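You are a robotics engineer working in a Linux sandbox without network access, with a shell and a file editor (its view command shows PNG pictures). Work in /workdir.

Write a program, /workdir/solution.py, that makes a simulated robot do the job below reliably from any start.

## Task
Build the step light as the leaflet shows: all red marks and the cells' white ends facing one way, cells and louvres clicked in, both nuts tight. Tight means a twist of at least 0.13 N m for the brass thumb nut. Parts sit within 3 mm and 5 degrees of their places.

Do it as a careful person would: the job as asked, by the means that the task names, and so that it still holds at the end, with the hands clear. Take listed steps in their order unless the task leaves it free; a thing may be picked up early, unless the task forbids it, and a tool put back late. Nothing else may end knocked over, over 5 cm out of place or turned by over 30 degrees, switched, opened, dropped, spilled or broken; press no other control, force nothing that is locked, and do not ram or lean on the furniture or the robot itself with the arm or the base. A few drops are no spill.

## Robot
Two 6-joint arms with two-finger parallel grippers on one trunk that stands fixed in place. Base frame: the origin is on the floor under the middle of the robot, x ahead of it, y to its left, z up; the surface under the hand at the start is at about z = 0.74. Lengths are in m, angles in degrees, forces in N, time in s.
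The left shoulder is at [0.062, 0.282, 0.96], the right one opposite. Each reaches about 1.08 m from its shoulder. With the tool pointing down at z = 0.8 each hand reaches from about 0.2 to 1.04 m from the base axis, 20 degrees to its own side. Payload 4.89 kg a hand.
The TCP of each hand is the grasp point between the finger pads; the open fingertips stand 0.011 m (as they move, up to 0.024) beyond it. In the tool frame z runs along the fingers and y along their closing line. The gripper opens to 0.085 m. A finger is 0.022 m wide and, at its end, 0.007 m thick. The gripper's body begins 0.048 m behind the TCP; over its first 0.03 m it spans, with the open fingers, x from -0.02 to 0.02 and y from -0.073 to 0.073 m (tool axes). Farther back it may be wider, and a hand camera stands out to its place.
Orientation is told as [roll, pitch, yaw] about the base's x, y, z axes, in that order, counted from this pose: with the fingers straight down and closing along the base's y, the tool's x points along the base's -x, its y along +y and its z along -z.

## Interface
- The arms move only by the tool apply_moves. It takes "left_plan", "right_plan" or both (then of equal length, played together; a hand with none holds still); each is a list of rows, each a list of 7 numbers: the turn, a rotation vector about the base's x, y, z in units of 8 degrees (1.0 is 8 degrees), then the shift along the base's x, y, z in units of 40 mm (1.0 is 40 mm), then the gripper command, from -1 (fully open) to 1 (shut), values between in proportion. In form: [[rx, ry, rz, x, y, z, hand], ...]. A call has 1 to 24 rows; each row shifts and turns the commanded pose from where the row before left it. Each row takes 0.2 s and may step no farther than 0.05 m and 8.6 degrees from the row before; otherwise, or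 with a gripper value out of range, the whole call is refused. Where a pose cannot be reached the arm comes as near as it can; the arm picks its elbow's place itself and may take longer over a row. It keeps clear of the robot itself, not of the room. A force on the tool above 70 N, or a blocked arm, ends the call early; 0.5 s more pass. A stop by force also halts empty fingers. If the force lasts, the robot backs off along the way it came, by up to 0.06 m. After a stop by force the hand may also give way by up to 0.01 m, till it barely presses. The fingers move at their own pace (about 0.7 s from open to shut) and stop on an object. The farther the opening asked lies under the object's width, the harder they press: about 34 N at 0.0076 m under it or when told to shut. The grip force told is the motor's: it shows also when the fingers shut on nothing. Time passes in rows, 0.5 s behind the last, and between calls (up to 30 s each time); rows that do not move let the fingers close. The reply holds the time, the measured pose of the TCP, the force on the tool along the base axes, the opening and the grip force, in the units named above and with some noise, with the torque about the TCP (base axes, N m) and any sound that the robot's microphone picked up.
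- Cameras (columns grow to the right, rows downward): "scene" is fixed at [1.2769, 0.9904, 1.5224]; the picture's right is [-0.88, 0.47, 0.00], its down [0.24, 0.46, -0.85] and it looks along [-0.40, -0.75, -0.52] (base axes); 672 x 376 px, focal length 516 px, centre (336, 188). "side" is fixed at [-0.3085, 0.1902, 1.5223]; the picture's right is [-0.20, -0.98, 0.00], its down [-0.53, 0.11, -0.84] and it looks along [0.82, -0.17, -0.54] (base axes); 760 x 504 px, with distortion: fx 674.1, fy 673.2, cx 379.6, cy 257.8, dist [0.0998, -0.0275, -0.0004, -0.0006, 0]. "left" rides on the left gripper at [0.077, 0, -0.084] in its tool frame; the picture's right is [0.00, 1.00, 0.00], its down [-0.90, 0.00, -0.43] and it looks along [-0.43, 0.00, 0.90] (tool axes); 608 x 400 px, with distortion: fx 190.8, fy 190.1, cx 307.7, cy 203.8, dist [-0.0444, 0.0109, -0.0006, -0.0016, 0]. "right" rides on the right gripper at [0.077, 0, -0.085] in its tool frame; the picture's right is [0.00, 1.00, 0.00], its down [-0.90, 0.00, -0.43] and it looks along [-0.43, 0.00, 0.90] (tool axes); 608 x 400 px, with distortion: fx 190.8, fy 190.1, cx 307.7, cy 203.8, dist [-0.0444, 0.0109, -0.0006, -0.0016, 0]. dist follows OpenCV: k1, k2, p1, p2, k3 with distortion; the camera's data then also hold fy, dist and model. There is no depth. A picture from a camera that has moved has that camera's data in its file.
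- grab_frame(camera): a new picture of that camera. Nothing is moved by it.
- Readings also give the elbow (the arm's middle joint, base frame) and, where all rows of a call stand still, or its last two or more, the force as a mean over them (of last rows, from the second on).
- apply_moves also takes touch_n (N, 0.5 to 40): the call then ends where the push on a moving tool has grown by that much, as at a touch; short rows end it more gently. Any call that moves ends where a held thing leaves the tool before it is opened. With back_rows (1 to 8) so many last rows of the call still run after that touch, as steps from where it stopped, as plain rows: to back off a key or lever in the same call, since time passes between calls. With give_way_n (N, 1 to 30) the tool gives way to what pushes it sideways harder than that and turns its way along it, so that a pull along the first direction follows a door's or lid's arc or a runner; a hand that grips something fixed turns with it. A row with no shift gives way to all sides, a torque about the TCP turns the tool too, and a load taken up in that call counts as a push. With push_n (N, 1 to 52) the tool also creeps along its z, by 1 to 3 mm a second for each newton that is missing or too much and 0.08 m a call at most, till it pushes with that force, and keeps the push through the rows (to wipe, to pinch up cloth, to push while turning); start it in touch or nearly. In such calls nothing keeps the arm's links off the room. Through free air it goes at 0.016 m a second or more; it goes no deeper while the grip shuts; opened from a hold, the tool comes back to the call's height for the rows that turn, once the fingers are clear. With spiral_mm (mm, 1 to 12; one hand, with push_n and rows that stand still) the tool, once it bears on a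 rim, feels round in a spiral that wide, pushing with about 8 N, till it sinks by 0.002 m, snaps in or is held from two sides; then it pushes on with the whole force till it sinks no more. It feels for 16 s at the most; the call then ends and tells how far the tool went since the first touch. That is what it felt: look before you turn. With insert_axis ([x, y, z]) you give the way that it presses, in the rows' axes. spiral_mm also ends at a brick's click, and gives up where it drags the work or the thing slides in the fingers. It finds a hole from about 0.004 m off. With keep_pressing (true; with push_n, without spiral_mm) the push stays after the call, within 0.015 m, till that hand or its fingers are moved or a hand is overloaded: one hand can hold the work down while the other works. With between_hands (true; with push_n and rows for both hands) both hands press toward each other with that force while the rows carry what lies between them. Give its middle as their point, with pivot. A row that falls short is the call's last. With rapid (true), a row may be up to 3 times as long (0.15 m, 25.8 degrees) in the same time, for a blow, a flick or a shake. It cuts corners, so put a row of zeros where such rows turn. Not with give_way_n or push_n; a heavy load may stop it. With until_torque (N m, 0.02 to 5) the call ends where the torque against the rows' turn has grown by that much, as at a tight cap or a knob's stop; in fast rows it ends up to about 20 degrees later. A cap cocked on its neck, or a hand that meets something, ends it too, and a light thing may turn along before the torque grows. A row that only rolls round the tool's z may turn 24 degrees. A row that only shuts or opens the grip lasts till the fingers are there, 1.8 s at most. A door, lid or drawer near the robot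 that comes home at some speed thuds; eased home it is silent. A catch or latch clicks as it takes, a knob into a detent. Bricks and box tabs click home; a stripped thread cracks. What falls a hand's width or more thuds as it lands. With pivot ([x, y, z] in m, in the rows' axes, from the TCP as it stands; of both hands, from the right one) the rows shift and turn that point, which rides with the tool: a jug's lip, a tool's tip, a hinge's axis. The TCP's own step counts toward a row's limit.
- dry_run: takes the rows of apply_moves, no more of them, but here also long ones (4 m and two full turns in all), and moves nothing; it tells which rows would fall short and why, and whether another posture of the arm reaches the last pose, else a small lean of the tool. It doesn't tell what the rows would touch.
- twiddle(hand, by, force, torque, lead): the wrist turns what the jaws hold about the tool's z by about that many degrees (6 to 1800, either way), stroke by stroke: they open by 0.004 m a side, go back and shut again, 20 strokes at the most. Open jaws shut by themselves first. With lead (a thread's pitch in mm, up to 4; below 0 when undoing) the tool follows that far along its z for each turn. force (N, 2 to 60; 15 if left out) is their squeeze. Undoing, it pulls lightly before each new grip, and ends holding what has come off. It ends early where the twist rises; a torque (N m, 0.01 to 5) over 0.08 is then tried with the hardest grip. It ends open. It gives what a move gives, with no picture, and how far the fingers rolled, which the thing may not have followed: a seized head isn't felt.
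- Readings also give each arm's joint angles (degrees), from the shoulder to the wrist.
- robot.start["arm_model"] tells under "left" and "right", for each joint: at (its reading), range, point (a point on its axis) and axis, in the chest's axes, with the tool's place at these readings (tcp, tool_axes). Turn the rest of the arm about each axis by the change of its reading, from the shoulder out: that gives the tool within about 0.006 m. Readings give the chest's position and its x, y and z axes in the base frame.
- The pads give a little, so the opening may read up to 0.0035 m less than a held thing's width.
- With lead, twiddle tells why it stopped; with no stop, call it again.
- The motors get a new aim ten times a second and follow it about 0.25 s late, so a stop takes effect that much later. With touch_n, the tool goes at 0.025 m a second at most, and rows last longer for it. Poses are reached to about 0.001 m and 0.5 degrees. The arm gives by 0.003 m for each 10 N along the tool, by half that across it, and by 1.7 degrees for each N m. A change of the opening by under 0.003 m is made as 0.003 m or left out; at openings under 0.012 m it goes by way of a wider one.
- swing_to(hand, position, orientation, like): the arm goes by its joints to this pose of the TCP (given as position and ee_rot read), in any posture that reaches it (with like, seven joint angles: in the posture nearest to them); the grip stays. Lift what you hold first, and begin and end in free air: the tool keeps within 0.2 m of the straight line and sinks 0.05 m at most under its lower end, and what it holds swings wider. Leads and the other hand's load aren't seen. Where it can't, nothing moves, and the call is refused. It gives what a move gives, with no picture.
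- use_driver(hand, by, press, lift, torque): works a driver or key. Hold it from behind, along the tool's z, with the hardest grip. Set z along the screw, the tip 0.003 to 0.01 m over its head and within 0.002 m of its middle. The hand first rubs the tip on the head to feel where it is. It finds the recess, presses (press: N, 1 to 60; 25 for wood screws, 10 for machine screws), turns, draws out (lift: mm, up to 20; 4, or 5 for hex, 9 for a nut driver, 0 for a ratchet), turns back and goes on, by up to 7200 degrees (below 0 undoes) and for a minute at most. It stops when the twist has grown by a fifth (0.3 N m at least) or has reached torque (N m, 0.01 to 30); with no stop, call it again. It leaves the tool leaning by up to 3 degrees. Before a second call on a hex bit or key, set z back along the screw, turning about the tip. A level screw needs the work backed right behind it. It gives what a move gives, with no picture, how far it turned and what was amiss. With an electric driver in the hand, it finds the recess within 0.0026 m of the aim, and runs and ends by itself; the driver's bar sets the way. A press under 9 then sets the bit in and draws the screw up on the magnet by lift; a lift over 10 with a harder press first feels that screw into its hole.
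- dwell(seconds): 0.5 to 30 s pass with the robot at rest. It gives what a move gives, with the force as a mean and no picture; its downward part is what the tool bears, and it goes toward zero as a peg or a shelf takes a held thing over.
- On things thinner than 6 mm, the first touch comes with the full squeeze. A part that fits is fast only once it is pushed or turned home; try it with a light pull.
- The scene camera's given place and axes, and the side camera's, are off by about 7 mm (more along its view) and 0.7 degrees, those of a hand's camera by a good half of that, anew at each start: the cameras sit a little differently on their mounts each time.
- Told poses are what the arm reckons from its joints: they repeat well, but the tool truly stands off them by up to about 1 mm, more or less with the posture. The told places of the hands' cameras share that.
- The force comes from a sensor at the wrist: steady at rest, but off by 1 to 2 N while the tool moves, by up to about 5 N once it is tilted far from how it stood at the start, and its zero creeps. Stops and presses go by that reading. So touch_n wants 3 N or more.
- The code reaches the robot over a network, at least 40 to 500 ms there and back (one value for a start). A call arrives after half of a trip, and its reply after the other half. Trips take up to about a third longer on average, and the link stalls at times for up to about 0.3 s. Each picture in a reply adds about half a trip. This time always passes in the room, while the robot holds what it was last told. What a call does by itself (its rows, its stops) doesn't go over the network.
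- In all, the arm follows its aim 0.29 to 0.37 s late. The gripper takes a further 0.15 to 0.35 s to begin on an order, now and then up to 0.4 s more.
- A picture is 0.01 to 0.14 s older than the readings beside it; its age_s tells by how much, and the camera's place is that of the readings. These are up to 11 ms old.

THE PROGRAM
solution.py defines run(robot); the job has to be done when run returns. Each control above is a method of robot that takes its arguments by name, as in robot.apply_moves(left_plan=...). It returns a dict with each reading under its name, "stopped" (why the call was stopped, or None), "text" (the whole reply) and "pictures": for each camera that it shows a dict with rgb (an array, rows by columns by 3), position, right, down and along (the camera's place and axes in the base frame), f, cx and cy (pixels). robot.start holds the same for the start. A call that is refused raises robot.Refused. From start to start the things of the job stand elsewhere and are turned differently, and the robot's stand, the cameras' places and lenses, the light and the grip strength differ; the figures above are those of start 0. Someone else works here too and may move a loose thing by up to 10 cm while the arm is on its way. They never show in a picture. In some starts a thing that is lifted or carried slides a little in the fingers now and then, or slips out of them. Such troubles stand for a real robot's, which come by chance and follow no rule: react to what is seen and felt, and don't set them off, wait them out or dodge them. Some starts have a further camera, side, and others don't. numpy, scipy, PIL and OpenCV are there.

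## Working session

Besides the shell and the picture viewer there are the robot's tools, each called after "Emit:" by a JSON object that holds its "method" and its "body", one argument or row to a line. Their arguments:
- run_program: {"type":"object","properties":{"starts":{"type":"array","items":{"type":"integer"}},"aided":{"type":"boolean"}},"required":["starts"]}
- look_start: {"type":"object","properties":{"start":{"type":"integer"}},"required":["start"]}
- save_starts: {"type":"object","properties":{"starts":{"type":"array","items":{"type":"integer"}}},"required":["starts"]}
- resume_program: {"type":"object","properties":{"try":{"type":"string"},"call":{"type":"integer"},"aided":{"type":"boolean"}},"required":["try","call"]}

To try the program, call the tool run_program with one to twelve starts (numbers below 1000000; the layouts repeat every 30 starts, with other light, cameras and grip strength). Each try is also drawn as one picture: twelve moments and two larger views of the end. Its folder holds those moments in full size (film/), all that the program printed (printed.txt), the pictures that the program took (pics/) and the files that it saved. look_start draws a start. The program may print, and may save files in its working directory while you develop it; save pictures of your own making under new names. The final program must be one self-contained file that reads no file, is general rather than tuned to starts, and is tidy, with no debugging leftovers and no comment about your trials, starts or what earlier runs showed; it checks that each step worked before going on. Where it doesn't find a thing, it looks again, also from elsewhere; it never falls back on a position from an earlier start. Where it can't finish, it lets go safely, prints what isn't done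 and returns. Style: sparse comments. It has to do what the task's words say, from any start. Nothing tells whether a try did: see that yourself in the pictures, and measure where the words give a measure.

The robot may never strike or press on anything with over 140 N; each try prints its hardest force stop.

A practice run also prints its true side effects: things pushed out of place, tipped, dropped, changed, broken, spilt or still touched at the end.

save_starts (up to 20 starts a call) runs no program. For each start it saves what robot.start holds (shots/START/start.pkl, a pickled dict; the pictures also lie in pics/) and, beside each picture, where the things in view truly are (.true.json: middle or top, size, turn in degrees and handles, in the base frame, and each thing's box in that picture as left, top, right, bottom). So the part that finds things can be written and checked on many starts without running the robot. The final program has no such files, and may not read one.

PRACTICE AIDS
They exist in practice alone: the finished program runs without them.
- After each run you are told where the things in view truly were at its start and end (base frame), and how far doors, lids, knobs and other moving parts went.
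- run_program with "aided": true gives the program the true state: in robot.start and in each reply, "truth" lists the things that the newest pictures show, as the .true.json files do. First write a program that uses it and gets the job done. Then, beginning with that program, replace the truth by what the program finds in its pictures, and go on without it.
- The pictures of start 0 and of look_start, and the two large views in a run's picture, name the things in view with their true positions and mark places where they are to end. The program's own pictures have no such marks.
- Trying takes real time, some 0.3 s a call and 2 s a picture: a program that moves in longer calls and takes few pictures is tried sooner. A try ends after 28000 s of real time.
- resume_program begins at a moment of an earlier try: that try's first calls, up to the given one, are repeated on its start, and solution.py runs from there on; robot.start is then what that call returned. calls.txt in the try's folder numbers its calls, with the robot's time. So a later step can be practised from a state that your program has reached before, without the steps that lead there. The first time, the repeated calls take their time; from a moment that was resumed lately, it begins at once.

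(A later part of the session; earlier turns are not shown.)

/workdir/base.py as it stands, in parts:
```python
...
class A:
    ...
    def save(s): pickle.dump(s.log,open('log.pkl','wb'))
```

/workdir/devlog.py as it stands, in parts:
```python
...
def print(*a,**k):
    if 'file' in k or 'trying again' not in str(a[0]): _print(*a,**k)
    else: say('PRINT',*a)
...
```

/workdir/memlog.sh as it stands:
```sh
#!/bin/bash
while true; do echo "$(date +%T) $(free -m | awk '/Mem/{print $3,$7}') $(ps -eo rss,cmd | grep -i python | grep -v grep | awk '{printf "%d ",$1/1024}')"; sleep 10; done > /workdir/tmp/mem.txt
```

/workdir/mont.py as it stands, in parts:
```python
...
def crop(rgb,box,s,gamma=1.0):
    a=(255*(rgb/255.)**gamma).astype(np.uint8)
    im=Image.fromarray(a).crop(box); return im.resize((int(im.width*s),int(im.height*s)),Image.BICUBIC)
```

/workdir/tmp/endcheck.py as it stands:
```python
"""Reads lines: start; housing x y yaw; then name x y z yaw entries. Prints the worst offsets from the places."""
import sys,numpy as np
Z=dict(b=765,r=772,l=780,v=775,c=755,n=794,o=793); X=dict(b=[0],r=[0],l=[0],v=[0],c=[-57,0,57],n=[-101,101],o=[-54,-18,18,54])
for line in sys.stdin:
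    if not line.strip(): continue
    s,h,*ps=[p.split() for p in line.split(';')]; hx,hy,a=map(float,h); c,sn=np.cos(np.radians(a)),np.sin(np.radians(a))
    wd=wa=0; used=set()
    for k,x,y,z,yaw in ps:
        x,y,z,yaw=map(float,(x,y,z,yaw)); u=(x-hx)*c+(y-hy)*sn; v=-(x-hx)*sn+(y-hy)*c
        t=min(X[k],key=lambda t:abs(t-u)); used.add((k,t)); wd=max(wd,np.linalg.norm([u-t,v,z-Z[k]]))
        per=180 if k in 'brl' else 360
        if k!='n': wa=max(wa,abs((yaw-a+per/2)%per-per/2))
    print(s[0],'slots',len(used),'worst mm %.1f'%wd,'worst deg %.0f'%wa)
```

View /workdir/runs/037_start172/film.png

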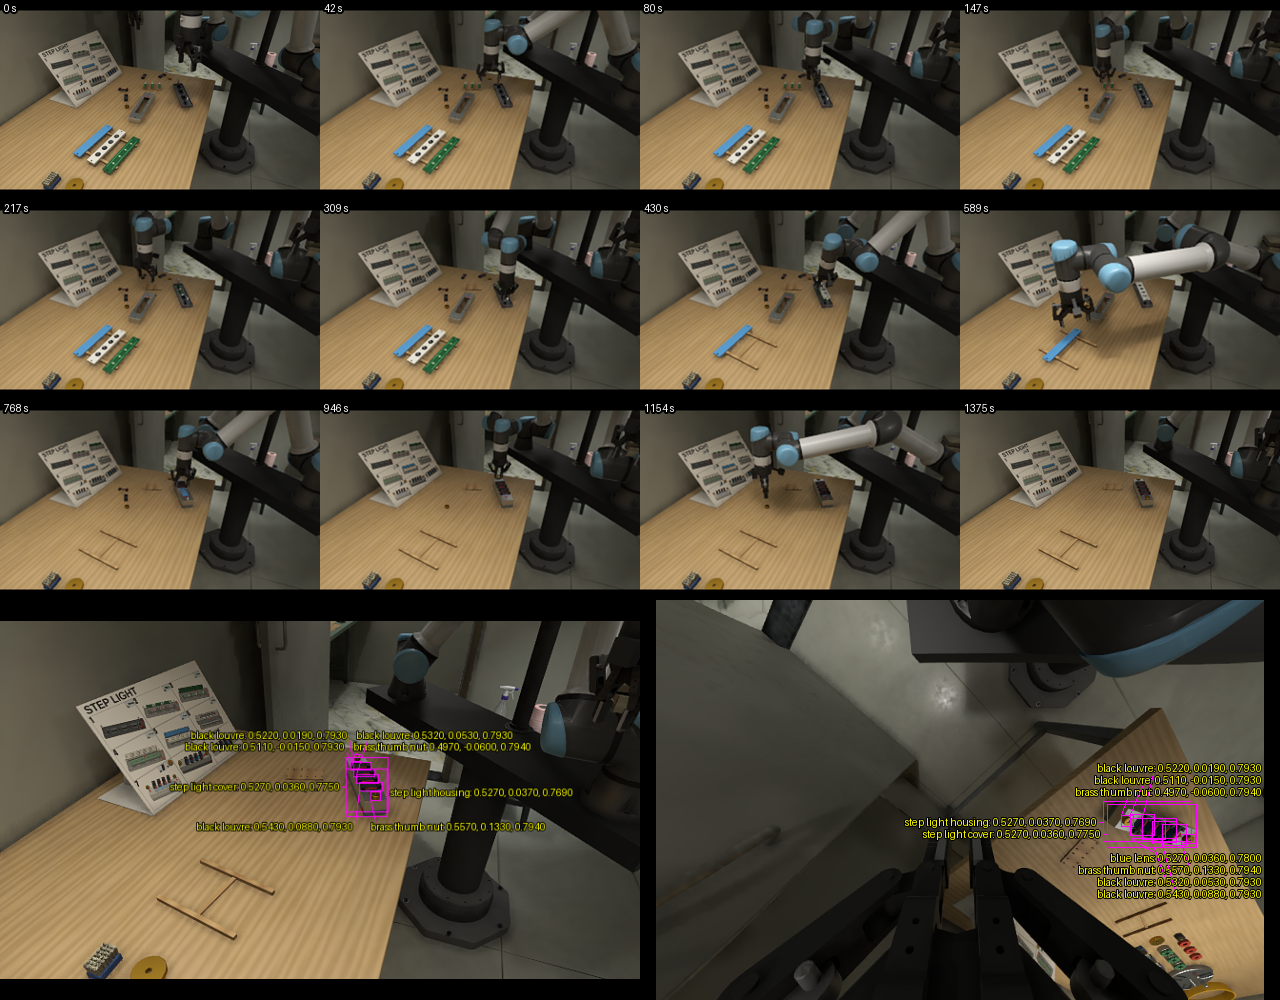

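```bash
cd /workdir; python3 tmp/endcheck.py <<'E'
166;716 155 -51;b 716 155 765 129;r 716 155 772 129;l 716 155 780 129;v 716 156 775 -51;c 680 199 755 -51;c 716 155 755 -51;c 752 111 755 -51;n 780 77 794 0;n 652 233 794 0;o 750 114 793 -51;o 682 197 793 -51;o 727 142 793 -51;o 705 169 793 -50
167;646 130 -85;b 646 130 765 95;r 646 130 772 95;l 646 130 780 95;v 646 131 775 -85;c 641 187 755 -85;c 646 130 755 -85;c 650 73 755 -85;n 654 29 794 0;n 637 231 794 0;o 651 77 793 -85;o 648 113 793 -85;o 645 149 793 -85;o 642 184 793 -85
168;697 86 -126;b 697 85 765 -126;r 697 85 772 -126;l 697 85 780 -126;v 697 85 775 -126;c 730 132 755 -125;c 697 86 755 -125;c 664 39 755 -126;n 756 168 794 0;n 638 4 794 0;o 728 129 793 -126;o 707 100 793 -125;o 686 71 793 -126;o 665 41 793 -125
169;748 34 52;b 747 34 765 -128;r 748 34 772 -128;l 748 34 780 -128;v 748 33 775 52;c 713 -11 755 52;c 748 34 755 52;c 783 79 756 52;n 686 -46 794 0;n 810 114 794 0;o 737 19 793 52;o 781 76 793 52;o 759 47 793 52;o 715 -9 793 52
170;712 28 -44;b 712 28 765 136;r 711 29 772 136;l 712 28 780 136;v 711 29 775 -44;c 671 68 755 -44;c 712 29 755 -44;c 753 -11 755 -44;n 639 99 794 0;n 784 -42 794 0;o 672 66 793 -43;o 750 -8 793 -44;o 724 17 793 -44;o 698 42 793 -43
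171;689 275 -54;b 689 276 765 126;r 690 275 772 126;l 690 275 780 126;v 689 275 775 -54;c 656 321 755 -54;c 689 275 755 -54;c 723 229 755 -54;n 629 356 794 0;n 749 194 794 0;o 679 289 793 -54;o 657 318 793 -53;o 721 231 793 -54;o 700 260 793 -54
172;527 37 73;b 527 36 765 73;r 527 36 772 73;l 527 36 780 73;v 527 36 775 73;c 510 -18 755 73;c 527 36 755 73;c 544 91 755 73;n 497 -60 794 0;n 557 133 794 0;o 511 -15 793 73;o 532 53 793 73;o 522 19 793 73;o 543 88 793 73
173;744 45 -138;b 744 44 765 -138;r 745 44 772 -138;l 745 44 780 -138;v 744 44 775 -138;c 787 83 755 -138;c 744 45 755 -138;c 702 7 755 -138;n 820 112 794 0;n 669 -22 794 0;o 757 56 793 -139;o 730 33 793 -138;o 703 9 793 -138;o 784 80 793 -138
174;529 121 38;b 530 121 765 -142;r 530 121 772 -142;l 530 121 780 -142;v 529 121 775 38;c 574 156 755 38;c 529 121 755 38;c 484 86 755 38;n 609 183 794 0;n 449 59 794 0;o 543 132 793 38;o 571 154 793 37;o 514 110 793 38;o 486 88 793 38
175;730 145 -35;b 730 145 765 145;r 731 144 772 145;l 730 144 780 145;v 730 145 775 -35;c 684 178 755 -35;c 730 145 755 -35;c 777 112 755 -35;n 813 86 794 0;n 648 203 794 0;o 744 135 793 -35;o 715 155 793 -35;o 686 176 793 -35;o 774 114 793 -35
E
grep -h "twidd" runs/036_start159/trace.txt | cut -c1-520 | tail -3
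python3 - <<'E'
from PIL import Image
import glob
ims=[]
for s in range(166,176):
    fs=sorted(glob.glob(f'/workdir/runs/037_start{s}/pics/*.png'))
    ims.append(Image.open(fs[-1]).convert('RGB').crop((154,0,454,330)))
o=Image.new('RGB',(1500,660))
for k,i in enumerate(ims): o.paste(i,(300*(k%5),330*(k//5)))
o.save('/workdir/tmp/a.png'); print(fs[-1])
E
pkill -f memlog.sh; ls start0/pics
```

```text
166 slots 13 worst mm 1.0 worst deg 1
167 slots 13 worst mm 1.2 worst deg 0
168 slots 13 worst mm 1.3 worst deg 1
169 slots 13 worst mm 1.2 worst deg 0
170 slots 13 worst mm 1.8 worst deg 1
171 slots 13 worst mm 1.0 worst deg 1
172 slots 13 worst mm 1.2 worst deg 0
173 slots 13 worst mm 1.4 worst deg 1
174 slots 13 worst mm 1.0 worst deg 1
175 slots 13 worst mm 1.4 worst deg 0
[379]     twidd l 0 {'hand': 'left', 'by': 720, 'force': 15, 'torque': 0.18, 'lead': 1.0} t=966.5 [741.4  92.3 817.2] [-0.4, 0.3, -61.2] F [0.47, 0.01, -0.57] M [0.01, 0.11, -0.02] w 32.8 0.0 fingers rolled: 720.0 | strokes: 6
[381]     twidd l 0 {'hand': 'left', 'by': 720, 'force': 15, 'torque': 0.18, 'lead': 1.0} t=1020.8 [741.4  92.1 814.2] [-0.6, 0.8, -61.0] F [0.21, -0.09, -0.37] M [0.01, 0.04, -0.04] w 32.5 0.1 fingers rolled: 720.0 | strokes: 6
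[383]     twidd l 0 {'hand': 'left', 'by': 720, 'force': 15, 'torque': 0.18, 'lead': 1.0} t=1034.6 [741.1  92.1 814.4] [-0.2, -0.2, -70.7] F [0.49, -0.15, -0.88] M [0.04, 0.12, -0.05] w 32.5 0.0 fingers rolled: 0.0 | strokes: 2 | stopped: the twist at the wrist rose to the torque asked for
/workdir/runs/037_start175/pics/474_left.png
000_left.json
000_left.png
000_right.json
000_right.png
000_scene.json
000_scene.png
000_side.json
000_side.png
```

View /workdir/tmp/a.png

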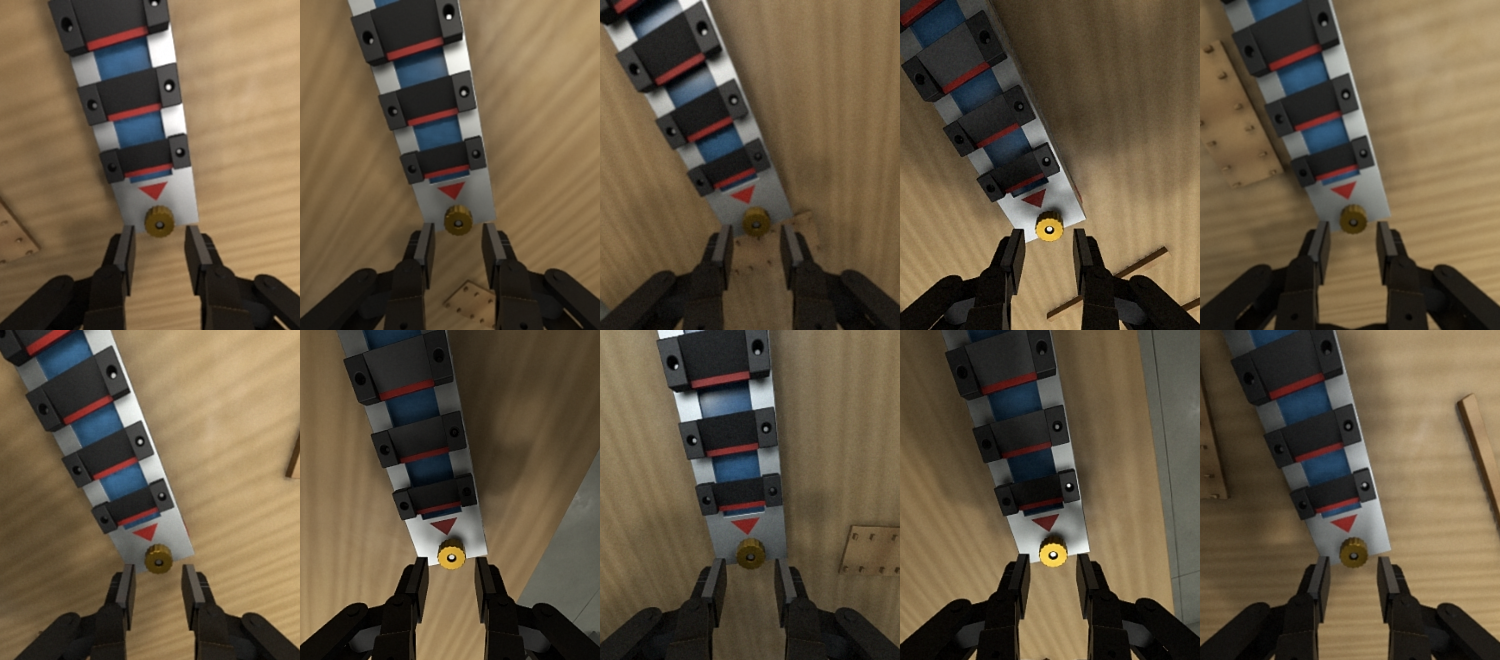

